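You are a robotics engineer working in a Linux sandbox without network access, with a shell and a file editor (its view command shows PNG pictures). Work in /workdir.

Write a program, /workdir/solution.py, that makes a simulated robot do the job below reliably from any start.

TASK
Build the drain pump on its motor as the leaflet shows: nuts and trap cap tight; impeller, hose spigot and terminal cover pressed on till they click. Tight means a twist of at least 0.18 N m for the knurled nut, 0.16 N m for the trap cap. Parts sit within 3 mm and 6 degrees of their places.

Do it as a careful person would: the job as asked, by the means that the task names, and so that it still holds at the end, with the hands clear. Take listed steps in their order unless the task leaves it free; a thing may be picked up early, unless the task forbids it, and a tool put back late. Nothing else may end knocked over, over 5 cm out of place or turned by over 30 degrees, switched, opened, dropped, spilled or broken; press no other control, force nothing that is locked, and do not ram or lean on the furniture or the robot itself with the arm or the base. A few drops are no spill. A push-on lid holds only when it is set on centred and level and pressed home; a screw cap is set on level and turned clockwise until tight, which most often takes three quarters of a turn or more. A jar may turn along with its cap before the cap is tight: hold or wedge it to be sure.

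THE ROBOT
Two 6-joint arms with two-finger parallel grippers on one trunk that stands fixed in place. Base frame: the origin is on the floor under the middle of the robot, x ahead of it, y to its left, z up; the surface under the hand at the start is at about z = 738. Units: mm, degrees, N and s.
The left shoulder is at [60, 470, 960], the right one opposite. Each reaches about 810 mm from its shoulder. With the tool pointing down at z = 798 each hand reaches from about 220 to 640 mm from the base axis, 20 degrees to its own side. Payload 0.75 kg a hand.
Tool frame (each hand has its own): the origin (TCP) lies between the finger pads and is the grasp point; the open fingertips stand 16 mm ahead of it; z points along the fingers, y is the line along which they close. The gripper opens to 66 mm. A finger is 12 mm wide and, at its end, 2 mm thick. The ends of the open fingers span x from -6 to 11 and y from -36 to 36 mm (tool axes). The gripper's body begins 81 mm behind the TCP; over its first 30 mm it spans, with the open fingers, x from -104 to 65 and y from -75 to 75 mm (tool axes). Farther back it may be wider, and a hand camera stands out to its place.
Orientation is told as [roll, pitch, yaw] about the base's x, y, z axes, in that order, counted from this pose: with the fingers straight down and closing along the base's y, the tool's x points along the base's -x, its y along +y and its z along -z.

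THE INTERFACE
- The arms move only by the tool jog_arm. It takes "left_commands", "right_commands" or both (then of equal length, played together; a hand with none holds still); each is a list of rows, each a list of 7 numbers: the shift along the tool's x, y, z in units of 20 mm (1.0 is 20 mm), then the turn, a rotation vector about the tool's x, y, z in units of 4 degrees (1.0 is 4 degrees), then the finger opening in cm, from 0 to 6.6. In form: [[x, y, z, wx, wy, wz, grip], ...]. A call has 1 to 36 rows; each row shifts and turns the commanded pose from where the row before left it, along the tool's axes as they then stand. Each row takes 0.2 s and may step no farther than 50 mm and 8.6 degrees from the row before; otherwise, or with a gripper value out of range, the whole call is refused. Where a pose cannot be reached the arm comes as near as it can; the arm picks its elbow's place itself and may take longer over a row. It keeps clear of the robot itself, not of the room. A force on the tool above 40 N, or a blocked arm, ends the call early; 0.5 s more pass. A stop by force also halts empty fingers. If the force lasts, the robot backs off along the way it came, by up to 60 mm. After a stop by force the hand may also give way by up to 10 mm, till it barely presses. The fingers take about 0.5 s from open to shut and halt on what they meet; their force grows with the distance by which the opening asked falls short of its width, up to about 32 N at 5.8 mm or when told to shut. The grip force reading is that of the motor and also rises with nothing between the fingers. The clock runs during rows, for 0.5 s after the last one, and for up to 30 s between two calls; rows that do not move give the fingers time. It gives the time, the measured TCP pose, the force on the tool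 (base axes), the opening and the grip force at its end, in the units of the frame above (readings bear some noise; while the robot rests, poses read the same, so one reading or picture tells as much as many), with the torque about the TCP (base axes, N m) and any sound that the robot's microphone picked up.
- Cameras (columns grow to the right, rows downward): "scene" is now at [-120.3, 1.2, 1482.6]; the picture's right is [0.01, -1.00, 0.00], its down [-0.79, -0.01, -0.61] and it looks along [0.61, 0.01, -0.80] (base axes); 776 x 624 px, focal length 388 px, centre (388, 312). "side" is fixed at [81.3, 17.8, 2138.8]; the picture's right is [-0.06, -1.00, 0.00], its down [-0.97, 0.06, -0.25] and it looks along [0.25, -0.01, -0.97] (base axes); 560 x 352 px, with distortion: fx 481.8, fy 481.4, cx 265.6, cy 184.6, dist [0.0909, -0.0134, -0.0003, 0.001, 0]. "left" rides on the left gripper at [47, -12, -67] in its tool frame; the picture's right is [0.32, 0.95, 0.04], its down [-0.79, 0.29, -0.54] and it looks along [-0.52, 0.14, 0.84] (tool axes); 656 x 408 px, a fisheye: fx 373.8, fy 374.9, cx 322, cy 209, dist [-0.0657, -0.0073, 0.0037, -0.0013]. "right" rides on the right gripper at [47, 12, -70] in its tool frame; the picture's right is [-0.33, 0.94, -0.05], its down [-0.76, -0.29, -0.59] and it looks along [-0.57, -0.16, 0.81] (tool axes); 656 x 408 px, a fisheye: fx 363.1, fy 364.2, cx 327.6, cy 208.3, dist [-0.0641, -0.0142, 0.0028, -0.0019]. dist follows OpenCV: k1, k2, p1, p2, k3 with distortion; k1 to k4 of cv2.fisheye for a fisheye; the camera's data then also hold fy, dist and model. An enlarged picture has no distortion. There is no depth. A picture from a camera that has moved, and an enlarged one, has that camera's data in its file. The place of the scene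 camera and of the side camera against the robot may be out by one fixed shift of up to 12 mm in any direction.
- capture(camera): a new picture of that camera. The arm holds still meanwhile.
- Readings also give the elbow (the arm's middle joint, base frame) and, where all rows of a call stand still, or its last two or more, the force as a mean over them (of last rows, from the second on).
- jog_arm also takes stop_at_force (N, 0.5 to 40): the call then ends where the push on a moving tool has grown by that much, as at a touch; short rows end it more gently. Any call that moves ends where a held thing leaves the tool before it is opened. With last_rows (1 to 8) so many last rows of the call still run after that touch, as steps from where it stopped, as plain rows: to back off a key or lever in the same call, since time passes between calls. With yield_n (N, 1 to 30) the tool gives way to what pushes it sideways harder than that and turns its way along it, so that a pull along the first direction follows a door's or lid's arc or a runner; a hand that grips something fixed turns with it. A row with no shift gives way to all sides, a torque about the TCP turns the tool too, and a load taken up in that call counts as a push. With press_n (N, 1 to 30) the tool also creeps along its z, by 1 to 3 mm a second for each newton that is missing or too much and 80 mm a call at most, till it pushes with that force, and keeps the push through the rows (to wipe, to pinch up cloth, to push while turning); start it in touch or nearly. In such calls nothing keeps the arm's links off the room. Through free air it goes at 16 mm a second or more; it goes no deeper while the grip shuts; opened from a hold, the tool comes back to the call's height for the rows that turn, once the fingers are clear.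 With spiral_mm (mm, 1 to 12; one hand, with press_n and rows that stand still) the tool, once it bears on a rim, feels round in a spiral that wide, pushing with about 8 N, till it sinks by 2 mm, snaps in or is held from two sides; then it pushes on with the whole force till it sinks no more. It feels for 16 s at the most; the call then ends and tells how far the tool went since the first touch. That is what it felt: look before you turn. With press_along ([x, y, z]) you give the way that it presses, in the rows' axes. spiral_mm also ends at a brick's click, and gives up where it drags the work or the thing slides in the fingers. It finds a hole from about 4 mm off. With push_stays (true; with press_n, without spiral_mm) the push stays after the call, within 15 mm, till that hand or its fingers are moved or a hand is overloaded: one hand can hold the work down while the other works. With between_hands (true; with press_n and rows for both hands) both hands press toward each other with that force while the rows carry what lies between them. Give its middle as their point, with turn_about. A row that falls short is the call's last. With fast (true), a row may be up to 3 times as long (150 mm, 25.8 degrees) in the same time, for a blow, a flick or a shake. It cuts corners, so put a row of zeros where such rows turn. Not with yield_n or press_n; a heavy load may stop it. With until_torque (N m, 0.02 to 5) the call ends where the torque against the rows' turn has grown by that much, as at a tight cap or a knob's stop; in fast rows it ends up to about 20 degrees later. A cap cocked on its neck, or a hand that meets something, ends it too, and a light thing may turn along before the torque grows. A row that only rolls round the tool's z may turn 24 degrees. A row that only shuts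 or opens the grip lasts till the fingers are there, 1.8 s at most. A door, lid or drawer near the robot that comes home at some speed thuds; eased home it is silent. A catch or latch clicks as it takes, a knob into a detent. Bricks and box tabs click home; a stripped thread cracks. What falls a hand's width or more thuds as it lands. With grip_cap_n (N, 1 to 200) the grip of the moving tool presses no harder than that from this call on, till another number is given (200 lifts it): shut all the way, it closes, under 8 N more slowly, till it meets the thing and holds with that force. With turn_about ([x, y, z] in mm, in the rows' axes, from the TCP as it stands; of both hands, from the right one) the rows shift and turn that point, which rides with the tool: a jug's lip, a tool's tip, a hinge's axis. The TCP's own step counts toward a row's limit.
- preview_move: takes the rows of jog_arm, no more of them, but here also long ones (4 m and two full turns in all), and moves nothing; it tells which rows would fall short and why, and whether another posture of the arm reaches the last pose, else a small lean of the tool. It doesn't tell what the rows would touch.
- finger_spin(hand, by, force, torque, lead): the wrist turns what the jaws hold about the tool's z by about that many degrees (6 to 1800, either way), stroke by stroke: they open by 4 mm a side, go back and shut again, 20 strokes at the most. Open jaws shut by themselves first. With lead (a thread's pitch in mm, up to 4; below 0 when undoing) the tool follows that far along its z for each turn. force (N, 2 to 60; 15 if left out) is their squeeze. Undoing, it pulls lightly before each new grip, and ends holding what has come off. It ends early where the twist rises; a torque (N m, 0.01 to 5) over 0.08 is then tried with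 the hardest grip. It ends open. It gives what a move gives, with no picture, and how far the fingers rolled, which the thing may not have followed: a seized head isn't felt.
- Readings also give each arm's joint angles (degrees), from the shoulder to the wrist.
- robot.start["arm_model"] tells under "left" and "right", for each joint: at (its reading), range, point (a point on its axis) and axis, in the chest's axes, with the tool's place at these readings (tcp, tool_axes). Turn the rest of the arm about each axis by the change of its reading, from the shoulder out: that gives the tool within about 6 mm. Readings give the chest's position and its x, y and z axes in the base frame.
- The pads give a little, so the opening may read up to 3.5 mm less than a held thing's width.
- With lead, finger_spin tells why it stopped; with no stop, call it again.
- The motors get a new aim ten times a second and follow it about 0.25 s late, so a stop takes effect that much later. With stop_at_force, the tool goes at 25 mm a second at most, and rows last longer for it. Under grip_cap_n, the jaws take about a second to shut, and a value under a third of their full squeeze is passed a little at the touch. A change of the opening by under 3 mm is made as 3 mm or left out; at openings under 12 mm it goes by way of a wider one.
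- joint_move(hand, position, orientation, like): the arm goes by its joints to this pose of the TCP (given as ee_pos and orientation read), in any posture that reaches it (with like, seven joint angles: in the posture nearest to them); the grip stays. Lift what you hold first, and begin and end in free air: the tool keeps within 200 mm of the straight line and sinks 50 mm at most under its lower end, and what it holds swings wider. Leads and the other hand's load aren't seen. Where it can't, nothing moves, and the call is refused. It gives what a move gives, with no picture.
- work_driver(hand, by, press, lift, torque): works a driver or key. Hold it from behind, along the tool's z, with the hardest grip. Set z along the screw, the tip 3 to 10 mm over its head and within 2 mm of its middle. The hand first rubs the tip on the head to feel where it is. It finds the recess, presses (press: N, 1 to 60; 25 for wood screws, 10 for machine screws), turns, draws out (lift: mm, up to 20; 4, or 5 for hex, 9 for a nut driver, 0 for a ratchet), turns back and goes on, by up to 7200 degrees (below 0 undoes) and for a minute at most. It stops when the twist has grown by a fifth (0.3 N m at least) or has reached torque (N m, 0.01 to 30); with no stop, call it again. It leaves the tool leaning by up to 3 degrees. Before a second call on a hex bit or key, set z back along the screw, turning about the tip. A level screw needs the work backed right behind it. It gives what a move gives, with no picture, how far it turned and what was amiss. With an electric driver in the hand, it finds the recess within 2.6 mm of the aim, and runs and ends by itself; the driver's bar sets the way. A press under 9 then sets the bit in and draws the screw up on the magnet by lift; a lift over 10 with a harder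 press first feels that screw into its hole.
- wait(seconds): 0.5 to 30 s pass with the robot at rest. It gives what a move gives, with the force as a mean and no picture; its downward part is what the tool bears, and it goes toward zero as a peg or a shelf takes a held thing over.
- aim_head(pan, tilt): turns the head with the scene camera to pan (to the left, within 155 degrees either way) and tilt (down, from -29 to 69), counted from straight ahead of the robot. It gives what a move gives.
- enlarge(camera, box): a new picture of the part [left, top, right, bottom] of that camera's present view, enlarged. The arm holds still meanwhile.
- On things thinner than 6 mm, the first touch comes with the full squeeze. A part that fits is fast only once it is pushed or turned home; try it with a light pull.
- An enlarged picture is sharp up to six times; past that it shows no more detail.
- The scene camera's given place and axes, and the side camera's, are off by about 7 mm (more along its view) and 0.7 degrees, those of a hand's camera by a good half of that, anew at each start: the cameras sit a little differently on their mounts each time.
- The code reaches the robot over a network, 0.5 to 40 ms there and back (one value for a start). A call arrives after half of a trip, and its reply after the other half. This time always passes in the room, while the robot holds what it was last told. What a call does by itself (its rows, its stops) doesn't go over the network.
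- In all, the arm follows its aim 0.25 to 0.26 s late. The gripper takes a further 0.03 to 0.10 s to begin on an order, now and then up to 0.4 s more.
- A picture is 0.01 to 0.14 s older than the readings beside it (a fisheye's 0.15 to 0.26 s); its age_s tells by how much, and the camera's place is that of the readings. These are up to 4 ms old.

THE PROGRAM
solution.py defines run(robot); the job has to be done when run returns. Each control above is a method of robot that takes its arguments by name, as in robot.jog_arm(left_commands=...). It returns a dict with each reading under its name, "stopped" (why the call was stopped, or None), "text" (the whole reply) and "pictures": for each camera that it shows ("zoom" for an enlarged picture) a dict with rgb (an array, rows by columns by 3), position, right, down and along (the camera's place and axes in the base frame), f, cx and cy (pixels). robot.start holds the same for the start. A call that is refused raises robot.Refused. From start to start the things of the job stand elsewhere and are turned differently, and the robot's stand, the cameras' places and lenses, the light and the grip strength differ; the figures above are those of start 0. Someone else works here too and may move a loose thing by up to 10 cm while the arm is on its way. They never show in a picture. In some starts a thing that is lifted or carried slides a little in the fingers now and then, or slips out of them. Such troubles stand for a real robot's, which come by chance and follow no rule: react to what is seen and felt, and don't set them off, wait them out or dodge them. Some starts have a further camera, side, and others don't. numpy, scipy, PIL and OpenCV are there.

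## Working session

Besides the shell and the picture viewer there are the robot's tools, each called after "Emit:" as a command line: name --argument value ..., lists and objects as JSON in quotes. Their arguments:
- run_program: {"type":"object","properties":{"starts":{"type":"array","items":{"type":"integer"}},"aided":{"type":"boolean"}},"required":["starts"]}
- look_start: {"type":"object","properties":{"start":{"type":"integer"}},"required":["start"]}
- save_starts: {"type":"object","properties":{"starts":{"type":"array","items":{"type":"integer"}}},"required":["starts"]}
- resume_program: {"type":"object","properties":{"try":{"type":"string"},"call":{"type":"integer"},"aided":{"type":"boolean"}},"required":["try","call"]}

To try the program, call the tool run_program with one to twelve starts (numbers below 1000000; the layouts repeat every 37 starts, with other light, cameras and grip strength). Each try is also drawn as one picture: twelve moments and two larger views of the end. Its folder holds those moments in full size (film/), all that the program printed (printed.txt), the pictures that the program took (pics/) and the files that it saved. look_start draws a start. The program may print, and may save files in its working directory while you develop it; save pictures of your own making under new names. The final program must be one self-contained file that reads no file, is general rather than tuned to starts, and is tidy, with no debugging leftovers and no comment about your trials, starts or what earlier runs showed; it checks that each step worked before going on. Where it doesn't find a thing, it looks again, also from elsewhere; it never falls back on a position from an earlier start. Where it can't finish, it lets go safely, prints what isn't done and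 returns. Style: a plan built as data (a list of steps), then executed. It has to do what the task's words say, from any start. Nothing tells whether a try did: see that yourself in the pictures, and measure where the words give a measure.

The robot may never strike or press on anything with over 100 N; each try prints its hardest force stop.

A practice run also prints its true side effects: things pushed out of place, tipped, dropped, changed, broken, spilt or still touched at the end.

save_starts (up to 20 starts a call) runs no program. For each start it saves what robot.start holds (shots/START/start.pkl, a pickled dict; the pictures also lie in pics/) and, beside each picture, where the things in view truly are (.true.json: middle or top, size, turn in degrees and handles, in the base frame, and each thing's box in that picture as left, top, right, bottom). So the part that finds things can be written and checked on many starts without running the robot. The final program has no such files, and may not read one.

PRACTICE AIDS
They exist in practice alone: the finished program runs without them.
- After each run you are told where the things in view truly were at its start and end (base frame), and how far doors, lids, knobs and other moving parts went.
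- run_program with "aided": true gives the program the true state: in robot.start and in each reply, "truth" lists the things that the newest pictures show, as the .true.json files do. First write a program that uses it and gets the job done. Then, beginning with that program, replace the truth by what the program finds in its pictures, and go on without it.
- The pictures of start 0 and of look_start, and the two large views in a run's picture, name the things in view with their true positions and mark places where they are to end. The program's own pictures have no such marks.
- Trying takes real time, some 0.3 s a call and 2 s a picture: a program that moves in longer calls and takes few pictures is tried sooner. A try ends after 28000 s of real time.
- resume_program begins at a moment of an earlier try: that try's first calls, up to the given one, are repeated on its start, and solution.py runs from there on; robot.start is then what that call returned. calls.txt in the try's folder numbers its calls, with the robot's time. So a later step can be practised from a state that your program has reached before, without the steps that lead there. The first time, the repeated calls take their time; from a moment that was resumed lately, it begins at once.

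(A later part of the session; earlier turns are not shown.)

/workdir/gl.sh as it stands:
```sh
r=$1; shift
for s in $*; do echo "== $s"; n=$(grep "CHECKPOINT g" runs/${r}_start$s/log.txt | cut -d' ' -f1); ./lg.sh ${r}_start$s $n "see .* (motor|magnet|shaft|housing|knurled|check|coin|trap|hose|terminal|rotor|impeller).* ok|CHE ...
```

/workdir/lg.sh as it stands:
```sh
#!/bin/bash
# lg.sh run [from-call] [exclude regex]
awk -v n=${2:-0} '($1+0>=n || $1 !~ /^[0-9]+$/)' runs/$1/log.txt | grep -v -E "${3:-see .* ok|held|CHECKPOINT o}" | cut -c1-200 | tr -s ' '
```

Emit:
run_program --starts '[0,1,2,3,4,5,6]' --aided true

```text
start 0: the program ran to its end; ended at 1380 s after 977 calls; force stops 0; side effects: none; picture: runs/050_start0/film.png
truly, at the start (base frame, mm): pump motor middle [507.0, -54.0, 796.0], turned 87.0 degrees; magnet rotor middle [453.0, 54.0, 770.0], turned 55.0 degrees; shaft seal middle [367.0, -342.0, 746.0]; gasket ring middle [343.0, 322.0, 742.0]; pump housing middle [629.0, 175.0, 776.0], turned -157.0 degrees; check valve middle [437.0, -190.0, 751.0], turned 127.0 degrees; coin strainer middle [389.0, -230.0, 758.0], turned 20.0 degrees; impeller middle [314.0, -90.0, 749.0], turned 75.0 degrees; knurled nut middle [501.0, -404.0, 746.0], turned -140.0 degrees; knurled nut middle [351.0, -13.0, 746.0], turned 32.0 degrees; knurled nut middle [315.0, -311.0, 746.0], turned -152.0 degrees; hose spigot middle [585.0, 367.0, 755.0], turned -65.0 degrees; trap cap middle [565.0, -214.0, 753.0], turned -40.0 degrees; terminal cover middle [437.0, 140.0, 748.0], turned -31.0 degrees; rotor block middle [353.0, 61.0, 748.0], turned -73.0 degrees
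truly, at the end (base frame, mm): pump motor middle [407.0, -139.0, 796.0], turned 76.0 degrees; magnet rotor middle [394.0, -136.0, 787.0], turned 58.0 degrees; shaft seal middle [396.0, -135.0, 796.0]; gasket ring middle [395.0, -136.0, 797.0]; pump housing middle [383.0, -128.0, 831.0], turned 76.0 degrees; check valve middle [379.0, -76.0, 844.0], turned -127.0 degrees; coin strainer middle [395.0, -137.0, 862.0], turned -9.0 degrees; impeller middle [394.0, -136.0, 820.0], turned 121.0 degrees; knurled nut middle [335.0, -121.0, 849.0], turned 18.0 degrees; knurled nut middle [416.0, -192.0, 850.0], turned 140.0 degrees; knurled nut middle [440.0, -96.0, 850.0], turned 75.0 degrees; hose spigot middle [379.0, -76.0, 858.0], turned -63.0 degrees; trap cap middle [395.0, -137.0, 873.0], turned 67.0 degrees; terminal cover middle [465.0, -153.0, 795.0], turned -104.0 degrees
The pump is built.

start 1: the program ran to its end; ended at 1445 s after 1036 calls; force stops 0; side effects: none; picture: runs/050_start1/film.png
truly, at the start (base frame, mm): pump motor middle [409.0, -9.0, 798.0], turned 90.0 degrees; magnet rotor middle [287.0, 277.0, 774.0], turned -37.0 degrees; shaft seal middle [383.0, -306.0, 751.0]; gasket ring middle [336.0, 397.0, 747.0]; pump housing middle [528.0, 209.0, 780.0], turned 87.0 degrees; check valve middle [539.0, -285.0, 756.0], turned -9.0 degrees; coin strainer middle [422.0, -414.0, 763.0], turned -139.0 degrees; impeller middle [569.0, -31.0, 754.0], turned -152.0 degrees; knurled nut middle [397.0, 132.0, 751.0], turned 165.0 degrees; knurled nut middle [353.0, -145.0, 751.0], turned 133.0 degrees; knurled nut middle [382.0, 183.0, 751.0], turned 50.0 degrees; hose spigot middle [530.0, -141.0, 759.0], turned -50.0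 degrees; trap cap middle [291.0, -495.0, 757.0], turned -15.0 degrees; terminal cover middle [466.0, -344.0, 753.0], turned -106.0 degrees; rotor block middle [319.0, 147.0, 772.0], turned 97.0 degrees; leaflet middle [749.0, -11.0, 878.0], turned -83.0 degrees
truly, at the end (base frame, mm): pump motor middle [347.0, -78.0, 798.0], turned 110.0 degrees; magnet rotor middle [336.0, -81.0, 789.0], turned -30.0 degrees; shaft seal middle [336.0, -81.0, 798.0]; gasket ring middle [335.0, -82.0, 799.0]; pump housing middle [322.0, -81.0, 831.0], turned 111.0 degrees; check valve middle [291.0, -42.0, 844.0], turned 132.0 degrees; coin strainer middle [335.0, -81.0, 860.0], turned -59.0 degrees; impeller middle [336.0, -81.0, 821.0], turned -24.0 degrees; knurled nut middle [350.0, -26.0, 849.0], turned 72.0 degrees; knurled nut middle [282.0, -102.0, 849.0], turned 48.0 degrees; knurled nut middle [383.0, -114.0, 849.0], turned 150.0 degrees; hose spigot middle [291.0, -42.0, 856.0], turned -30.0 degrees; trap cap middle [335.0, -81.0, 870.0], turned -178.0 degrees; terminal cover middle [400.0, -58.0, 797.0], turned 111.0 degrees
Trouble: the housing is not where it was.
The pump is built.

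start 2: the program ran to its end; ended at 1507 s after 1083 calls; force stops 0; side effects: none; picture: runs/050_start2/film.png
truly, at the start (base frame, mm): pump motor middle [366.0, -43.0, 806.0], turned 87.0 degrees; magnet rotor middle [317.0, 391.0, 778.0], turned 15.0 degrees; shaft seal middle [345.0, -280.0, 752.0]; gasket ring middle [475.0, 308.0, 747.0]; pump housing middle [489.0, 125.0, 785.0], turned 82.0 degrees; check valve middle [366.0, 96.0, 758.0], turned -90.0 degrees; coin strainer middle [572.0, -119.0, 765.0], turned -45.0 degrees; impeller middle [342.0, -441.0, 755.0], turned 41.0 degrees; knurled nut middle [451.0, 443.0, 752.0], turned 34.0 degrees; knurled nut middle [403.0, 191.0, 752.0], turned 102.0 degrees; knurled nut middle [231.0, -289.0, 752.0], turned -34.0 degrees; hose spigot middle [244.0, -339.0, 761.0], turned -176.0 degrees; trap cap middle [558.0, -414.0, 759.0], turned 13.0 degrees; terminal cover middle [417.0, -258.0, 754.0], turned 31.0 degrees; rotor block middle [331.0, 216.0, 754.0], turned -129.0 degrees
truly, at the end (base frame, mm): pump motor middle [340.0, -76.0, 806.0], turned 96.0 degrees; magnet rotor middle [326.0, -77.0, 795.0], turned 8.0 degrees; shaft seal middle [327.0, -75.0, 806.0]; gasket ring middle [326.0, -77.0, 806.0]; pump housing middle [311.0, -73.0, 843.0], turned 97.0 degrees; check valve middle [287.0, -22.0, 857.0], turned -98.0 degrees; coin strainer middle [326.0, -77.0, 875.0], turned 26.0 degrees; impeller middle [326.0, -77.0, 831.0], turned 49.0 degrees; knurled nut middle [357.0, -20.0, 862.0], turned -108.0 degrees; knurled nut middle [369.0, -126.0, 862.0], turned 86.0 degrees; knurled nut middle [262.0, -84.0, 862.0], turned 74.0 degrees; hose spigot middle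 [287.0, -23.0, 871.0], turned 1.0 degrees; trap cap middle [326.0, -78.0, 887.0], turned 47.0 degrees; terminal cover middle [403.0, -69.0, 804.0], turned 97.0 degrees; rotor block middle [331.0, 216.0, 754.0], turned -129.0 degrees
Trouble: the terminal cover does not go in.
The pump is built.

start 3: the program ran to its end; ended at 704 s after 479 calls; force stops 0; side effects: none; picture: runs/050_start3/film.png
truly, at the start (base frame, mm): pump motor middle [430.0, -120.0, 794.0], turned -15.0 degrees; magnet rotor middle [274.0, 63.0, 767.0], turned -72.0 degrees; shaft seal middle [341.0, -390.0, 741.0]; gasket ring middle [542.0, 294.0, 737.0]; pump housing middle [477.0, 124.0, 774.0], turned -124.0 degrees; check valve middle [267.0, -251.0, 747.0], turned 22.0 degrees; coin strainer middle [545.0, -430.0, 755.0], turned 48.0 degrees; impeller middle [625.0, -284.0, 745.0], turned 90.0 degrees; knurled nut middle [290.0, 251.0, 742.0], turned -4.0 degrees; knurled nut middle [402.0, 394.0, 742.0], turned 14.0 degrees; knurled nut middle [261.0, -416.0, 742.0], turned -173.0 degrees; hose spigot middle [395.0, -429.0, 751.0], turned 76.0 degrees; trap cap middle [489.0, -327.0, 749.0], turned -98.0 degrees; terminal cover middle [333.0, -325.0, 744.0], turned -19.0 degrees; rotor block middle [353.0, 186.0, 744.0], turned -115.0 degrees; leaflet middle [728.0, 9.0, 874.0], turned -95.0 degrees
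truly, at the end (base frame, mm): pump motor middle [393.0, -146.0, 794.0], turned -4.0 degrees; magnet rotor middle [394.0, -133.0, 784.0], turned -46.0 degrees; shaft seal middle [394.0, -131.0, 795.0]; gasket ring middle [402.0, 194.0, 748.0]; pump housing middle [477.0, 124.0, 774.0], turned -124.0 degrees; check valve middle [267.0, -251.0, 747.0], turned 22.0 degrees; coin strainer middle [545.0, -430.0, 755.0], turned 48.0 degrees; impeller middle [394.0, -133.0, 819.0], turned 131.0 degrees; knurled nut middle [290.0, 251.0, 742.0], turned -4.0 degrees; knurled nut middle [402.0, 394.0, 742.0], turned 14.0 degrees; knurled nut middle [261.0, -416.0, 742.0], turned -173.0 degrees; hose spigot middle [395.0, -429.0, 751.0], turned 76.0 degrees; trap cap middle [489.0, -327.0, 749.0], turned -98.0 degrees; terminal cover middle [333.0, -325.0, 744.0], turned -19.0 degrees
Trouble: the gasket ring is not in the hand as it was.
Trouble: the gasket ring is not in the hand as it was.
Trouble: the gasket ring is not where it was.
Trouble: no gasket ring in sight.
Trouble: the gasket ring is not in the hand as it was.
Trouble: the gasket ring is not where it was.
Trouble: no gasket ring in sight.
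Giving up: too many attempts have failed.
Not fitted: gasket ring, housing, knurled nut, knurled nut, knurled nut, check valve, hose spigot, coin strainer, trap cap, terminal cover

start 4: the program ran to its end; ended at 788 s after 499 calls; force stops 0; side effects: none; picture: runs/050_start4/film.png
truly, at the start (base frame, mm): pump motor middle [415.0, 23.0, 790.0], turned -109.0 degrees; magnet rotor middle [285.0, 290.0, 765.0], turned 141.0 degrees; shaft seal middle [418.0, 421.0, 740.0]; gasket ring middle [306.0, 370.0, 737.0]; pump housing middle [507.0, 201.0, 770.0], turned 134.0 degrees; check valve middle [403.0, -171.0, 746.0], turned 7.0 degrees; coin strainer middle [439.0, -333.0, 753.0], turned 174.0 degrees; impeller middle [246.0, -410.0, 744.0], turned 88.0 degrees; knurled nut middle [558.0, -93.0, 741.0], turned 8.0 degrees; knurled nut middle [403.0, -130.0, 741.0], turned -134.0 degrees; knurled nut middle [261.0, -64.0, 741.0], turned 26.0 degrees; hose spigot middle [312.0, -171.0, 749.0], turned 126.0 degrees; trap cap middle [340.0, -365.0, 747.0], turned -89.0 degrees; terminal cover middle [625.0, 315.0, 743.0], turned 73.0 degrees; rotor block middle [359.0, 214.0, 743.0], turned -128.0 degrees; rubber mount middle [674.0, -539.0, 746.0], turned -47.0 degrees
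truly, at the end (base frame, mm): pump motor middle [343.0, -90.0, 790.0], turned -114.0 degrees; magnet rotor middle [355.0, -95.0, 780.0], turned 176.0 degrees; shaft seal middle [356.0, -96.0, 791.0]; gasket ring middle [306.0, 370.0, 737.0]; pump housing middle [507.0, 201.0, 770.0], turned 134.0 degrees; check valve middle [524.0, -386.0, 746.0], turned -67.0 degrees; coin strainer middle [439.0, -333.0, 753.0], turned 174.0 degrees; impeller middle [246.0, -410.0, 744.0], turned 88.0 degrees; knurled nut middle [558.0, -93.0, 741.0], turned 8.0 degrees; knurled nut middle [476.0, -254.0, 741.0], turned -44.0 degrees; knurled nut middle [522.0, -484.0, 741.0], turned -64.0 degrees; hose spigot middle [428.0, -435.0, 759.0], turned -14.0 degrees; trap cap middle [340.0, -365.0, 747.0], turned -89.0 degrees; terminal cover middle [625.0, 315.0, 743.0], turned 73.0 degrees; rotor block middle [359.0, 214.0, 743.0], turned -128.0 degrees
Trouble: the fingers did not close on the impeller.
Trouble: the fingers did not close on the impeller.
Trouble: the fingers did not close on the impeller.
Trouble: the fingers did not close on the impeller.
Trouble: the fingers did not close on the impeller.
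Trouble: the fingers did not close on the impeller.
Trouble: the fingers did not close on the impeller.
Giving up: too many attempts have failed.
Not fitted: impeller, gasket ring, housing, knurled nut, knurled nut, knurled nut, check valve, hose spigot, coin strainer, trap cap, terminal cover

start 5: the program ran to its end; ended at 784 s after 506 calls; force stops 0; side effects: none; picture: runs/050_start5/film.png
truly, at the start (base frame, mm): pump motor middle [405.0, 19.0, 799.0], turned -175.0 degrees; magnet rotor middle [410.0, 352.0, 772.0], turned -111.0 degrees; shaft seal middle [464.0, 457.0, 747.0]; gasket ring middle [580.0, 373.0, 743.0]; pump housing middle [527.0, 228.0, 778.0], turned 99.0 degrees; check valve middle [353.0, -153.0, 753.0], turned -19.0 degrees; coin strainer middle [583.0, 60.0, 760.0], turned 76.0 degrees; impeller middle [400.0, 264.0, 751.0], turned -174.0 degrees; knurled nut middle [409.0, -311.0, 747.0], turned -40.0 degrees; knurled nut middle [332.0, -286.0, 747.0], turned -165.0 degrees; knurled nut middle [555.0, -202.0, 747.0], turned -127.0 degrees; hose spigot middle [485.0, -200.0, 756.0], turned -147.0 degrees; trap cap middle [275.0, -384.0, 754.0], turned -155.0 degrees; terminal cover middle [539.0, -74.0, 750.0], turned -31.0 degrees; rotor block middle [347.0, 204.0, 750.0], turned -94.0 degrees
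truly, at the end (base frame, mm): pump motor middle [341.0, -88.0, 799.0], turned 173.0 degrees; magnet rotor middle [340.0, -102.0, 789.0], turned 148.0 degrees; shaft seal middle [339.0, -102.0, 799.0]; gasket ring middle [427.0, 124.0, 743.0]; pump housing middle [526.0, 228.0, 778.0], turned 99.0 degrees; check valve middle [515.0, -332.0, 753.0], turned -34.0 degrees; coin strainer middle [583.0, 60.0, 760.0], turned 76.0 degrees; impeller middle [340.0, -102.0, 823.0], turned -55.0 degrees; knurled nut middle [409.0, -311.0, 747.0], turned -40.0 degrees; knurled nut middle [332.0, -286.0, 747.0], turned -165.0 degrees; knurled nut middle [555.0, -202.0, 747.0], turned -127.0 degrees; hose spigot middle [485.0, -200.0, 756.0], turned -147.0 degrees; trap cap middle [275.0, -384.0, 754.0], turned -155.0 degrees; terminal cover middle [539.0, -74.0, 750.0], turned -31.0 degrees; rotor block middle [347.0, 204.0, 750.0], turned -94.0 degrees
Trouble: the gasket ring is not in the hand as it was.
Trouble: the gasket ring is not in the hand as it was.
Trouble: the gasket ring is not in the hand as it was.
Trouble: the gasket ring is not in the hand as it was.
Trouble: the gasket ring is not where it was.
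Trouble: the gasket ring is not where it was.
Trouble: the gasket ring is not in the hand as it was.
Giving up: too many attempts have failed.
Not fitted: gasket ring, housing, knurled nut, knurled nut, knurled nut, check valve, hose spigot, coin strainer, trap cap, terminal cover

start 6: the program ran to its end; ended at 1361 s after 963 calls; force stops 0; side effects: none; picture: runs/050_start6/film.png
truly, at the start (base frame, mm): pump motor middle [382.0, 10.0, 803.0], turned 169.0 degrees; magnet rotor middle [521.0, -95.0, 778.0], turned -30.0 degrees; shaft seal middle [447.0, -246.0, 754.0]; gasket ring middle [615.0, 354.0, 751.0]; pump housing middle [463.0, 221.0, 784.0], turned -46.0 degrees; check valve middle [351.0, -327.0, 760.0], turned 54.0 degrees; coin strainer middle [499.0, -30.0, 767.0], turned -5.0 degrees; impeller middle [505.0, 449.0, 758.0], turned 161.0 degrees; knurled nut middle [566.0, -322.0, 755.0], turned -19.0 degrees; knurled nut middle [259.0, -291.0, 755.0], turned -43.0 degrees; knurled nut middle [280.0, -192.0, 755.0], turned 178.0 degrees; hose spigot middle [285.0, -402.0, 763.0], turned 70.0 degrees; trap cap middle [422.0, 403.0, 761.0], turned -127.0 degrees; terminal cover middle [359.0, -261.0, 757.0], turned 92.0 degrees; rotor block middle [322.0, 194.0, 776.0], turned 83.0 degrees
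truly, at the end (base frame, mm): pump motor middle [339.0, -65.0, 803.0], turned -177.0 degrees; magnet rotor middle [339.0, -77.0, 794.0], turned 1.0 degrees; shaft seal middle [340.0, -79.0, 803.0]; gasket ring middle [341.0, -77.0, 804.0]; pump housing middle [335.0, -89.0, 837.0], turned -177.0 degrees; check valve middle [288.0, -108.0, 850.0], turned 13.0 degrees; coin strainer middle [340.0, -76.0, 866.0], turned -16.0 degrees; impeller middle [339.0, -77.0, 826.0], turned 138.0 degrees; knurled nut middle [342.0, -136.0, 855.0], turned 67.0 degrees; knurled nut middle [289.0, -46.0, 855.0], turned -168.0 degrees; knurled nut middle [385.0, -41.0, 855.0], turned 166.0 degrees; hose spigot middle [288.0, -108.0, 863.0], turned 178.0 degrees; trap cap middle [340.0, -77.0, 877.0], turned -86.0 degrees; terminal cover middle [335.0, -7.0, 802.0], turned 3.0 degrees; rotor block middle [300.0, 180.0, 776.0], turned 58.0 degrees
The pump is built.
```

```bash
cd /workdir; for s in 0 1 2 6; do echo "== $s"; grep -E "TRUTH|TROUBLE|MOVED|mend" runs/050_start$s/log.txt | cut -d' ' -f3- | tr -s ' ' | sed 's/ yaw.*//; s/TRUTH //; s/tilt None//' | tr '\n' ';' ; echo; done
```

```text
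== 0
 magnet rotor [-0.2 0.6 -0.9] tilt 0; shaft seal [ 1.4 -2. -0.7] ; impeller [ 0. -0.3 -1.3] tilt 0; gasket ring [ 0.2 -1.3 0.1] ; housing [-0.5 -1.7 -0.8] tilt 0; knurled nut [-0.9 0.3 -1.1] tilt 0; knurled nut [-0.2 0.6 -0.1] tilt 0; knurled nut [-0.3 0.5 -0.1] tilt 0; check valve [-1.3 0.1 -1. ] tilt 0; hose spigot [-1.3 0.1 -0.2] tilt 0; coin strainer [-0.9 -0.6 -0.3] tilt 0; trap cap [-0.9 -0.6 0. ] tilt 0; terminal cover [0.4 1. 0.4] tilt 0;
== 1
 magnet rotor [ 0.2 -0.3 -1. ] tilt 0; shaft seal [ 1. 1.7 -0.3] ; impeller [ 1.2 -0.6 -0.5] tilt 0; gasket ring [ 0.2 -0.3 0.5] ;TROUBLE the housing is not where it was; MOVED housing [492.0, 118.0, 780.0] tilt 0 by 100.77; housing [-0.7 -0.4 -0.3] tilt 0; knurled nut [-0.4 -0.7 -0.6] tilt 0; knurled nut [0.9 0.6 0.5] tilt 0; knurled nut [-0.2 0.2 0.5] tilt 0; check valve [0.5 0.3 0.3] tilt 0; hose spigot [-0.6 0.3 -0.2] tilt 0; coin strainer [ 1.6 0.3 -0. ] tilt 0; trap cap [ 0.6 0.7 -0.1] tilt 0; terminal cover [0.7 0.5 0.7] tilt 0;
== 2
 magnet rotor [ 0.7 0.5 -1. ] tilt 0; shaft seal [-0.5 -1.3 0.5] ; impeller [-0.3 0.6 -0.6] tilt 0; gasket ring [-0.3 0.6 0.3] ; housing [0.2 1. 0.2] tilt 0; knurled nut [-0. 0.4 -0.2] tilt 0; knurled nut [ 0.1 0. -0.2] tilt 0; knurled nut [-0.1 0. -0.2] tilt 0; check valve [0. 2. 0.1] tilt 0; hose spigot [-1. 1.2 0.1] tilt 0; coin strainer [-0.3 0.6 -0.2] tilt 0; trap cap [-0.3 0.6 0.4] tilt 0;TROUBLE the terminal cover does not go in; terminal cover [0.3 1.1 0.7] tilt 0;
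== 6
 magnet rotor [ 0.3 -0.2 -1.1] tilt 0; shaft seal [ 2.3 -0.4 0.5] ; impeller [ 0.3 -0.2 -1.3] tilt 0; gasket ring [ 0.3 -0.2 0.3] ; housing [-0.2 -1.2 -0.3] tilt 0; knurled nut [0.2 0.3 0.1] tilt 0; knurled nut [-0.1 -0.7 0.1] tilt 0; knurled nut [0.1 0.6 0.1] tilt 0; check valve [-0.8 -0.2 -0. ] tilt 0; hose spigot [-0.8 -0.2 0.3] tilt 0; coin strainer [-1. -0.1 -0.7] tilt 0; trap cap [-0.4 -0.2 0.1] tilt 0; terminal cover [1. 0.3 0.5] tilt 0;
```

```bash
cd /workdir && for s in 3 5; do echo "== $s"; n=$(grep "CHECKPOINT 3" runs/050_start$s/log.txt | cut -d' ' -f1); ./lg.sh 050_start$s $n "see .* (motor|magnet|shaft|housing|knurled|check|coin|trap|hose|terminal|rotor|impeller).* ok|settle|  at " | sed 's/gasket ring//; s/\] range.*//' | cut -c1-110 | head -48; done
```

```text
== 3
179 276 seated True [-0.09 0.31 -0.45] 0.14
179 276 TRUTH impeller [ 0.1 -0.2 -0.8] tilt 0 yaw 131.0 motor [393.0, -146.0] -4.0
179 276 CHECKPOINT 3 call 179
179 276 hop  [545.25 296.43 739.71] [282. 36. 735.26] [0. 0. 1.] (0, 0, Grip(height=7.3, width=58, ahead=3.3, 
179 276 take  left 0 15 (7.3, 58, 3.3, 6.5, 0)
184 288 see 33  ok 0.67 1367 [-0.5 0.2 -0.3 -1. -0.4 0.1
189 295 down [-0.69 0.78 0.51 -0.07 -0. -0.13]
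190 297 width 54.0 61.57 0.1
194 306 see 34  NO 0.0 877 [ 0.3 -0.3 0.4 0.2 -0.4 -0.1
194 306 see 34  NO 0.0 865 [ 0.4 -0. 0.4 -0.1 -0.7 0. 
194 306 TROUBLE the  is not in the hand as it was
195 306 MOVED  [542.0, 294.0, 737.0] tilt None by 369.01
213 328 see 35  ok 0.8 207 [ 0.5 -0.2 -0.5 -0.4 -0.6 -0. 
217 335 hop  [544.82 296.32 739.79] [282. 36. 735.34] [0. 0. 1.] (0, 0, Grip(height=7.3, width=58, ahead=3.3, 
217 335 take  left 0 285 (7.3, 58, 3.3, 6.5, 0)
221 341 see 36  ok 0.68 1363 [ 0.1 0.1 -0.3 0.5 -0.8 -0.1
228 352 down [ 0.93 0.04 0.79 0.04 0.24 -0.11]
229 353 width 54.0 61.57 0.1
233 362 see 37  NO 0.01 869 [ 1.2 -0.2 1.1 -0.1 -2.9 -0.1
233 362 see 37  NO 0.01 877 [ 4. -0.9 2.9 -0.6 -6.5 -0.3
233 362 TROUBLE the  is not in the hand as it was
234 362 MOVED  [520.0, 278.0, 737.0] tilt None by 340.24
252 383 see 38  NO 0.82 217 [-21.2 -14.5 -0. 0.3 0.6 0.2
252 383 see 38  ok 0.82 218 [-0.2 -0.4 0.3 0.3 0.6 -0. 
252 383 found  1.8 [522.47 281.06 739.58] 0.0
256 391 hop  [522.47 281.06 739.58] [282. 36. 735.33] [0. 0. 1.] (0, 0, Grip(height=7.3, width=58, ahead=3.3, 
256 391 take  left 0 15 (7.3, 58, 3.3, 6.5, 0)
260 397 see 39  ok 0.62 1370 [-0.4 -0.5 0.8 0. 2.3 0.2
265 404 down [ 0.48 0.53 0.72 -0.06 0.23 -0.4 ]
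266 405 width 54.6 61.58 0.3
270 412 see 40  ok 0.34 843 [ 0.5 -0.6 -5. -0.1 0.8 1.2
270 412 held [ 3.39 -0.65 18.93] [ -0.51 0.14 -57.29]
275 418 take  right 0 0 (7.3, 58, 3.3, 6.5, 0)
280 430 see 41  NO 0.0 1373 [0. 0. 0. 0. 0. 0.
280 430 see 41  NO 0.0 1373 [0. 0. 0. 0. 0. 0.
280 430 TROUBLE the  is not where it was
281 430 MOVED  [279.0, 499.0, 1047.0] tilt None by 556.33
295 442 see 42  NO 0.14 267 [-27.7 2.6 -0.4 -0. 0.5 0.1
318 483 ! jog_arm {'heard': 'thud'}
334 501 TROUBLE no  in sight
335 501 MOVED  [550.0, 258.0, 737.0] tilt None by None
349 511 see 50  ok 0.78 210 [-1.2 -0.1 1.4 2.1 1.5 0. 
349 511 found  1.64 [552.27 260.82 738.95] 0.0
353 517 hop  [552.26 260.81 738.92] [318. 60. 734.68] [0. 0. 1.] (0, 255, Grip(height=7.3, width=58, ahead=3.3
353 517 take  left 0 30 (7.3, 58, 3.3, 6.5, 0)
358 526 see 52  ok 0.45 1334 [ 1.5 -0.5 -3.8 0.9 0.1 -0.2
363 534 down [-0.38 -0.4 0.26 0.03 -0.1 -0.16]
364 535 width 54.0 61.55 0.1
== 5
218 340 seated True [-0.14 0.78 -0.3 ] 0.08
218 340 TRUTH impeller [-0.7 1.1 -0.6] tilt 0 yaw -55.0 motor [341.0, -88.0] 173.0
218 340 CHECKPOINT 3 call 218
218 340 hop  [577.39 370.02 742.57] [390. 84. 738.43] [0. 0. 1.] (0, 300, Grip(height=7.3, width=58, ahead=3.3
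218 340 take  left 0 45 (7.3, 58, 3.3, 6.5, 0)
223 352 see 37  ok 0.65 1335 [ 0.5 0.2 0.2 1. -0.1 -0.1
229 360 down [ 0.23 0.65 -0.39 -0.03 0.17 -0.04]
230 362 width 52.8 60.05 0.5
234 371 see 38  NO 0.01 849 [ 0.3 0.3 0.9 0.4 -0.1 -0.2
234 371 see 38  NO 0.01 825 [ 8.3 -0.8 3.6 -2.4 13.5 -1.1
234 371 TROUBLE the  is not in the hand as it was
235 371 MOVED  [455.0, 189.0, 743.0] tilt None by 125.2
253 394 see 39  NO 0.15 153 [ 6. -4.3 0. 0.2 -0.1 -0.2
253 394 see 39  ok 0.85 181 [ 1. 0.5 -0.9 0.4 -0.7 0. 
253 394 found  1.83 [452.07 186.31 742.54] 0.0
257 402 see 40  ok 0.7 282 [ 1.4 0.8 -2.2 -0.3 -2.6 0. 
257 402 see 40 terminal cover NO 0.69 46 [-0.9 1. -0.7 2.9 0. -4.7
257 402 found terminal cover 1.54 [535.08 -77.62 748.83] 0.0
257 402 hop  [452.37 186.43 742.62] [390. 84. 738.48] [0. 0. 1.] (15, 270, Grip(height=7.3, width=58, ahead=3.
257 402 take  left 15 45 (7.3, 58, 3.3, 6.5, 0)
261 409 see 41  ok 0.6 1275 [-0.2 -0.2 0.4 -1.4 -1.7 -0.1
269 421 down [ 0.4 -0.55 -1.88 0.07 0.4 -0.01]
270 422 width 52.5 60.04 0.0
274 431 see 42  NO 0.05 841 [ 1.8 0.8 4.8 -0.5 -8. 1.7
274 431 see 42  NO 0.08 808 [ 6.8 -1.3 10.9 1.5 8.2 -0.1
274 431 TROUBLE the  is not in the hand as it was
275 431 MOVED  [481.0, 180.0, 743.0] tilt None by 134.33
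293 454 see 43  NO 0.84 179 [25.4 -8.6 -0. 1.2 0.1 -0.5
293 454 see 43  ok 0.84 179 [ 0.1 -0.3 -0.1 1.3 0.1 0. 
293 454 found  1.77 [478.67 177.66 742.62] 0.0
297 462 see 44  ok 0.68 273 [ 0.2 0.6 -0.5 1.2 -0.4 0. 
297 462 see 44 coin strainer NO 0.71 76 [ 5.2 1.9 -4.2 1.8 0.2 0.1
297 462 found coin strainer 1.52 [580.66 58.89 759.21] 0.0
297 462 hop  [478.6 178.06 742.67] [390. 84. 738.52] [0. 0. 1.] (28, 0, Grip(height=7.3, width=58, ahead=3.3, 
297 462 take  left 28 60 (7.3, 58, 3.3, 6.5, 0)
301 470 see 45  ok 0.62 1197 [ 0. 0.2 -0.2 0.2 -0.5 -0.1
311 485 down [-1.46 -0.47 -1.83 -0.08 0.25 -0.08]
312 487 width 55.3 60.05 0.7
316 494 see 46  NO 0.06 815 [ 1.8 0.3 5.7 -1.1 -7.4 1.3
316 494 see 46  NO 0.19 674 [ 5.7 -3. 13.8 1.5 17.5 -0.9
316 494 TROUBLE the  is not in the hand as it was
317 494 MOVED  [492.0, 169.0, 743.0] tilt None by 135.24
335 515 see 47  ok 0.72 178 [ 11.1 -10.7 -0.4 4.5 0.7 -0.2
339 523 see 48  ok 0.56 268 [ 3.5 -0.3 -3.1 2.8 -3.5 -0.1
339 523 hop  [487.19 169.55 742.71] [390. 84. 738.56] [0. 0. 1.] (15, 270, Grip(height=7.3, width=58, ahead=3.
339 523 take  left 15 75 (7.3, 58, 3.3, 6.5, 0)
343 530 see 49  ok 0.37 1264 [-0.7 -0.6 -1.1 -1.2 -1.3 -0.2
348 537 down [-0.19 -0.53 -1.77 0.21 0.11 0.4 ]
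```

```bash
cd /workdir && n=$(grep "CHECKPOINT 2" runs/050_start4/log.txt | cut -d' ' -f1); ./lg.sh 050_start4 $n "see .* (motor|magnet|shaft|housing|knurled|check|coin|trap|hose|terminal|rotor|gasket).* ok" | head -24
```

```text
204 340 seated True [0.25 2.01 1.61] 3.25
204 340 TRUTH shaft seal [0.2 2.1 1.2] tilt None yaw None motor [343.0, -90.0] -114.0
204 340 CHECKPOINT 2 call 204
204 340 take impeller right 0 135 (19.5, 16, 3.0, 0, 0)
209 353 see 34 impeller ok 0.74 505 [-0. 1.4 -0.3 0. 0.2 0.2] range 0.52 Bench 155
218 368 settle 8 [ 8.24 1.67 21. ] [ 0.7 0.7 0.7 -0.7 -0.7 -0.7]
219 370 at [ 12.26 -2.53 -35.1 ]
228 386 settle 8 [11.83 2.81 34.5 ] [ 0.7 0.7 0.7 -0.7 -0.7 -0.7]
229 387 width 0.0 15.79 24.2
229 387 TROUBLE the fingers did not close on the impeller
244 400 see 35 impeller ok 0.62 101 [-0.1 -0.1 0.6 -0. 0. -0.2] range -0.05 Bench 940
248 407 see 36 impeller ok 0.65 121 [-0. -0.6 0.1 -0.8 0. 0. ] range -0.03 Bench 243
248 407 take impeller right 0 135 (19.5, 16, 3.0, 0, 0)
252 415 see 37 impeller ok 0.73 521 [-0.1 0.1 -0.1 0.1 0.2 0. ] range 0.1 Bench 151
261 429 settle 8 [-0.46 0.43 25.3 ] [ 0.27 0.7 0.7 -0.7 -0.7 -0.7 ]
262 432 at [ 0.65 -0.41 -39.45]
271 447 settle 8 [-1.24 1.44 38.76] [ 0.7 0.7 0.7 -0.7 -0.7 -0.7]
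272 448 width 0.0 15.78 25.9
272 448 TROUBLE the fingers did not close on the impeller
288 466 see 38 impeller ok 0.63 101 [ 0.1 0.2 0.5 -0. -0.1 -0.1] range -0.05 Bench 940
292 472 see 39 impeller ok 0.66 130 [-0.4 0.1 1.9 -0.4 0.3 -0. ] range -0.8 Bench 245
292 472 take impeller right 0 135 (19.5, 16, 3.0, 0, 0)
296 480 see 40 impeller ok 0.73 510 [0.2 0. 0.1 0.1 0.1 0. ] range -0.08 Bench 152
305 494 settle 8 [ 0.08 1.23 25.02] [ 0.7 0.7 0.7 -0.7 -0.7 -0.7]
```

```bash
cd /workdir && cat exp7.py; grep -n -i -E "gasket|aside|\.cant" tmp/src_040/*.py | grep -v set_aside | cut -c1-220; ls runs | grep -E "^04[2-4]"; grep -h EXP runs/04[2-4]*/log.txt | cut -c1-170 | head -40
```

```text
def side(job,point,half=26):
    r=job.robot; v=View(r.capture(camera='scene')['pictures']['scene']); u,w=v.project(apply(inv(job.head.camera()),point))
    im=r.enlarge(camera='scene',box=[int(u-half),int(w-half),int(u+half),int(w+half)])['pictures']['zoom']['rgb']
    cv2.imwrite('v/s%03d.jpg'%DEV.pic,(255*(im[:,:,::-1]/255.)**.6).astype(np.uint8))
def experiment(robot):
    job=Job(robot)
    for arm in job.arms:
        arm.home(); job.parked.add(arm)
    job.survey(); arm=job.arms[0]; job.calibrate(arm)
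    thing=next(t for t in job.bench.things if t.kind.model is GASKET)
    for mode,d in (('out',5),('out',5),('out',7),('out',7),('out',3.5),('out',9),('wall',0),('wall',0)):
        s=job.bench.scale
        grip=Grip(4,4,26.8,d) if mode=='wall' else Grip(5,50)
        H=job.planner.holds(thing.kind,shifted(thing.pose(),2*Z),grip,(0,15),job.bench.obstacles(thing)); H={h:e for h,e in H.items() if h.arm is arm}
        hold=min(H,key=H.get); grasp=job.planner.grasp(hold)
        if mode=='wall': grasp=shifted(grasp,-3*Z)
        else: grasp=grasp@pose((-3.3,0,0))
        o0,o1={'out':(66,57.5*s-d),'in':(28,49.7*s-11+d),'wall':(13,2.9*s)}[mode]
        job.travel(arm,shifted(thing.pose()@grasp,36*Z)); arm.grip(max(o0,34))
        thing.loosen((8,8,0),0)
        assert job.bench.see(arm,job.look_at(arm,thing),thing)
        target=thing.pose()@grasp; where=thing.pose(); arm.opening=o0
        arm.settle(shifted(target,14*Z),0.8); arm.move(target,4.0)
        T=[apply(arm.pose(),16*Z)[2]-job.bench.top]
        for f in (1.5,3): arm.press(f); T.append(apply(arm.pose(),16*Z)[2]-job.bench.top)
        arm.relax(); T.append(apply(arm.pose(),16*Z)[2]-job.bench.top); log('EXP touch',np.array(T))
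        arm.grip(o1,3); arm.grip(o1,3)
        log('EXP',mode,d,'at',untwist(inv(target)@arm.pose())[:3],'w',arm.width,o1,arm.reply['left_finger_force'],'scale',job.bench.scale,job.bench.top)
        thing.put(arm,thing.pose(),3,8)
        arm.lift(25); p=arm.pose(); arm.move(shifted(p,(0,60,0)),30); arm.move(p,30); robot.wait(seconds=8)
        view=job.look_at(arm,thing,14)
        job.bench.see(arm,view,thing); log('EXP  axis',DEV.pic,(inv(target@inv(grasp))@thing.pose())[:3,2]/DEG, apply(inv(arm.pose()@inv(grasp)),thing.pose()[:3,3]),arm.width)
        if 0: side(job,arm.pose()[:3,3]-10*Z)
        arm.move(target,4.0); arm.relax(); arm.grip(o0); job.bench.rest(thing,where,3,3); arm.lift(30)
tmp/src_040/c_parts.py:33:GASKET = turned_part((24.85, 0), (28, 0), (28.75, 0.8), (28.75, 7.4), (28.15, 8), (25.6, 8), (24.85, 7.2), (24.85, 0))
tmp/src_040/c_parts.py:58:    Kind("gasket ring", GASKET, [RED], [UP], 0, Grip(5, 4, 26.8, 15), Grip(4.5, 4, 26.8, 15), 8),
tmp/src_040/g_world.py:93:        seen = fit.support > least and fit.count > 25 and self.belief.update(predict, keys, fit, max(model.radius, model.height / 3), 0.8 if model is GASKET else 0.16)
tmp/src_040/h_plan.py:20:        axes = rot(-X * hold.arm.sign * hold.grip.cant * DEG) @ rot(-Y * hold.lean * DEG) @ FINGERS_DOWN
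tmp/src_040/i_job.py:13:    Step("gasket ring", "motor", AXIS, 100, 62, 54, 54, (0,), None),
tmp/src_040/i_job.py:135:        if hold.grip.cant or thing.kind.model is COVER and hold.yaw % 90:
tmp/src_040/i_job.py:201:        """Draws the motor within reach for these steps, after moving aside the parts that lie in its way."""
tmp/src_040/i_job.py:242:        if kind.model is GASKET:
tmp/src_040/i_job.py:244:            yaws = [blade + between + aside for between in range(45, 360, 90) for aside in (-6, 0, 6)]
042_start19
042_start2
043_start19
043_start2
044_start10
044_start19
044_start2
39 63 EXP out 3 at [0.11 0.79 1.32] w 50.9 50.92 0.1 scale 0.94 734.47
44 68 EXP  axis 9 [ 0.39  0.15 57.29] [ 0.31 -0.75  1.33] 50.9
57 87 EXP out 5 at [0.66 1.13 1.35] w 47.9 48.97 0.1 scale 0.94 734.47
62 92 EXP  axis 11 [ 0.33  0.02 57.29] [ 0.95 -0.9   1.35] 47.9
74 109 EXP out 8 at [-0.74  0.63  0.87] w 44.8 45.97 0.1 scale 0.94 734.47
79 114 EXP  axis 13 [-0.05 -0.09 57.3 ] [-0.57 -0.73  0.87] 44.8
91 130 EXP in 3 at [-0.47  1.7   0.63] w 39.1 38.65 0.0 scale 0.94 734.47
96 135 EXP  axis 15 [ 0.19 -0.22 57.3 ] [ 0.01 -1.8   0.64] 39.1
108 150 EXP in 6 at [0.53 0.93 0.55] w 42.2 41.65 0.0 scale 0.94 734.47
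113 156 EXP  axis 17 [ 0.08 -0.15 57.3 ] [ 0.86 -0.68  0.55] 42.2
125 171 EXP in 9 at [0.76 0.76 1.15] w 44.8 44.65 0.0 scale 0.94 734.47
130 176 EXP  axis 19 [ 0.05 -0.06 57.3 ] [ 0.98 -0.51  1.15] 44.8
142 192 EXP wall 0 at [0.51 0.06 1.05] w 1.9 2.5 0.1 scale 0.94 734.47
147 198 EXP  axis 21 [ 0.08 -0.18 57.3 ] [0.42 0.06 1.04] 1.9
161 219 EXP wall 8 at [ 1.53 -1.29  1.81] w 1.9 2.5 0.1 scale 0.94 734.47
166 224 EXP  axis 23 [ 0.16 -0.05 57.3 ] [ 2.19 -0.58  1.48] 1.9
178 240 EXP wall 8 at [ 0.65 -0.22  1.47] w 2.3 2.5 0.1 scale 0.94 734.47
183 245 EXP  axis 25 [ 0.15 -0.06 57.3 ] [ 0.73 -0.32  1.34] 2.3
39 66 EXP out 3 at [1.22 0.14 1.6 ] w 60.5 59.25 0.0 scale 1.08 743.64
44 73 EXP  axis 9 [-4.22  6.25 56.8 ] [ 1.15 -1.65 -2.88] 58.5
56 89 EXP out 5 at [ 0.82 -0.1   1.76] w 55.6 57.29 0.0 scale 1.08 743.46
61 94 EXP  axis 11 [-0.7  13.41 55.7 ] [-0.59 -0.33 -3.38] 55.6
73 110 EXP out 8 at [0.76 0.56 1.85] w 52.7 54.3 0.5 scale 1.08 743.42
78 115 EXP  axis 13 [-0.   -0.02 57.3 ] [ 0.14 -0.92  1.85] 52.7
91 134 EXP in 3 at [-0.89 -0.07 -0.71] w 45.2 45.87 0.0 scale 1.08 743.42
96 139 EXP  axis 15 [-0.21  0.03 57.3 ] [-0.65  0.76 -0.7 ] 46.1
108 158 EXP in 6 at [-0.46  0.05 -1.3 ] w 47.4 48.87 0.1 scale 1.08 743.42
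113 164 EXP  axis 17 [-0.06 -0.25 57.3 ] [-0.43  0.33 -1.3 ] 48.3
125 185 EXP in 9 at [-0.18  0.47 -1.4 ] w 51.9 51.87 0.1 scale 1.08 743.42
130 191 EXP  axis 19 [-0.3   0.22 57.29] [-0.53 -0.17 -1.4 ] 52.4
142 208 EXP wall 0 at [ 0.4   0.34 -1.1 ] w 1.5 2.5 0.1 scale 1.08 743.42
147 213 EXP  axis 21 [-0.32  0.36 57.29] [-0.19 -0.3  -1.06] 2.0
160 232 EXP wall 8 at [0.33 1.5  0.08] w 3.2 2.5 0.1 scale 1.08 743.42
165 238 EXP  axis 23 [-0.3  -0.06 57.29] [-1.16 -0.97  0.34] 3.2
177 254 EXP wall 8 at [-2.17  2.52 -0.66] w 2.0 2.5 0.0 scale 1.08 743.42
182 260 EXP  axis 25 [-0.46  0.17 57.29] [-3.38  0.6  -0.23] 2.0
39 63 EXP in 5 at [0.8  1.44 1.67] w 40.7 40.66 0.1 scale 0.94 734.97
45 75 EXP  axis 9 [ 0.74  0.1  57.29] [ 1.19 -1.2   1.67] 41.0
60 96 EXP in 8 at [-0.02 -0.29  0.88] w 44.1 43.7 0.1 scale 0.94 733.75
66 109 EXP  axis 11 [ 0.24 -0.47 57.29] [-0.11  0.27  0.88] 44.1
```

```bash
cd /workdir && for r in runs/043* runs/044*; do echo $r; grep -A3 "EXP wall" $r/log.txt | grep -E "EXP|see" | grep -v touch | cut -d' ' -f3- | tr -s ' ' | sed 's/gasket ring//; s/ range.*//' | cut -c1-90 | paste - - - ; done
```

```text
runs/043_start19
EXP wall 0 at [ 0.42 -0.28 1.11] w 2.7 2.5 0.3 scale 0.94 732.38	 see 15  ok 0.64 513 [-1.5 1.6 -8.3 4.8 0.7 -0.1]	EXP axis 15 [ 0.92 -4.88 57.08] [-1.93 2.09 -3.84] 2.7
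 see 16  ok 0.64 947 [-0.4 1.9 -2.3 1.6 -2.2 0.2]	EXP wall 0 at [0.47 0.52 1.18] w 3.0 2.5 0.0 scale 0.94 731.97	 see 17  ok 0.7 511 [-1.1 2.3 -7.4 3.9 -2.1 -0.1]
EXP axis 17 [-1.7 -3.95 57.13] [-1.53 2.14 -3.47] 3.0	 see 18  ok 0.61 989 [-1.3 1.7 -1.7 2.7 -3.8 0. ]	EXP wall 8 at [ 0.09 -0.34 0.08] w 2.3 2.5 2.4 scale 0.94 731.84
 see 19  ok 0.57 543 [-1.3 0.8 -6.8 -4.3 -0.5 -0.2]	EXP axis 19 [-0.13 4.14 57.15] [-1.52 1.97 -4.07] 2.3	 see 20  ok 0.63 1001 [-0.8 2.3 -3.1 -1. -4. -0.1]
EXP wall 8 at [-1.23 1.02 -0.12] w 2.3 2.5 0.9 scale 0.94 731.06	 see 21  ok 0.66 545 [ 2.6 3.4 -10.8 10.8 -6.8 0. ]	EXP axis 21 [ -6.52 -11.2 55.81] [-0.47 4.31 -5.91] 2.7
runs/043_start2
runs/044_start10
EXP wall 0 at [-1.55 0.25 -0.56] w 4.0 2.99 0.6 scale 1.03 740.29	 see 21  ok 0.48 666 [ -2.3 -0. -23.1 -3.7 -6.5 0.2]	EXP axis 21 [-6.75 3.54 56.79] [ -8.58 -0.57 -13.09] 3.6
 see 22  ok 0.7 980 [ 0.9 0.5 -0.6 0.8 -0.6 -0.2]	EXP wall 0 at [-1.43 -0.72 -0.72] w 3.6 2.98 0.8 scale 1.03 740.75	 see 23  ok 0.47 583 [ 2.1 6.6 -21.7 0.2 -11.9 -0. ]
EXP axis 23 [-11.79 -0.35 56.07] [ -4.8 6.27 -11.65] 3.2		
runs/044_start19
EXP wall 0 at [0.7 0.23 1.1 ] w 2.3 2.72 1.0 scale 0.94 730.83	 see 21  ok 0.66 484 [-0.7 2.1 -5.9 1.7 -0.5 -0.2]	EXP axis 21 [-0.12 -1.99 57.26] [-0.94 1.84 -2.4 ] 2.3
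 see 22  ok 0.57 912 [ 0.4 1.3 -3.6 -1.7 -4.2 0.1]	EXP wall 0 at [2.02 0.08 0.73] w 2.3 2.72 0.7 scale 0.94 730.07	 see 23  ok 0.67 489 [-2.5 1.7 -5.4 1.7 -0.4 -0.2]
EXP axis 23 [-0.3 -2.06 57.26] [-0.85 1.66 -2.82] 2.3		
runs/044_start2
EXP wall 0 at [ 1.22 0.02 -0.31] w 2.6 3.14 0.6 scale 1.08 742.78	 see 21  ok 0.72 581 [-0. 2.1 -7.7 5.2 -9.5 0.1]	EXP axis 21 [-9.62 -4.78 56.28] [ 0.21 2.41 -5.56] 2.7
 see 22  ok 0.47 1040 [ 2.2 1.4 -4.9 -0.5 0.1 -0.1]	EXP wall 0 at [ 0.57 1.4 -0.96] w 3.2 3.14 0.2 scale 1.08 742.67	 see 23  ok 0.75 581 [-0.8 2.8 -7.5 11.2 -0.8 0. ]
EXP axis 23 [ -0.86 -10.54 56.31] [-1.71 1.93 -6.01] 3.2		
```

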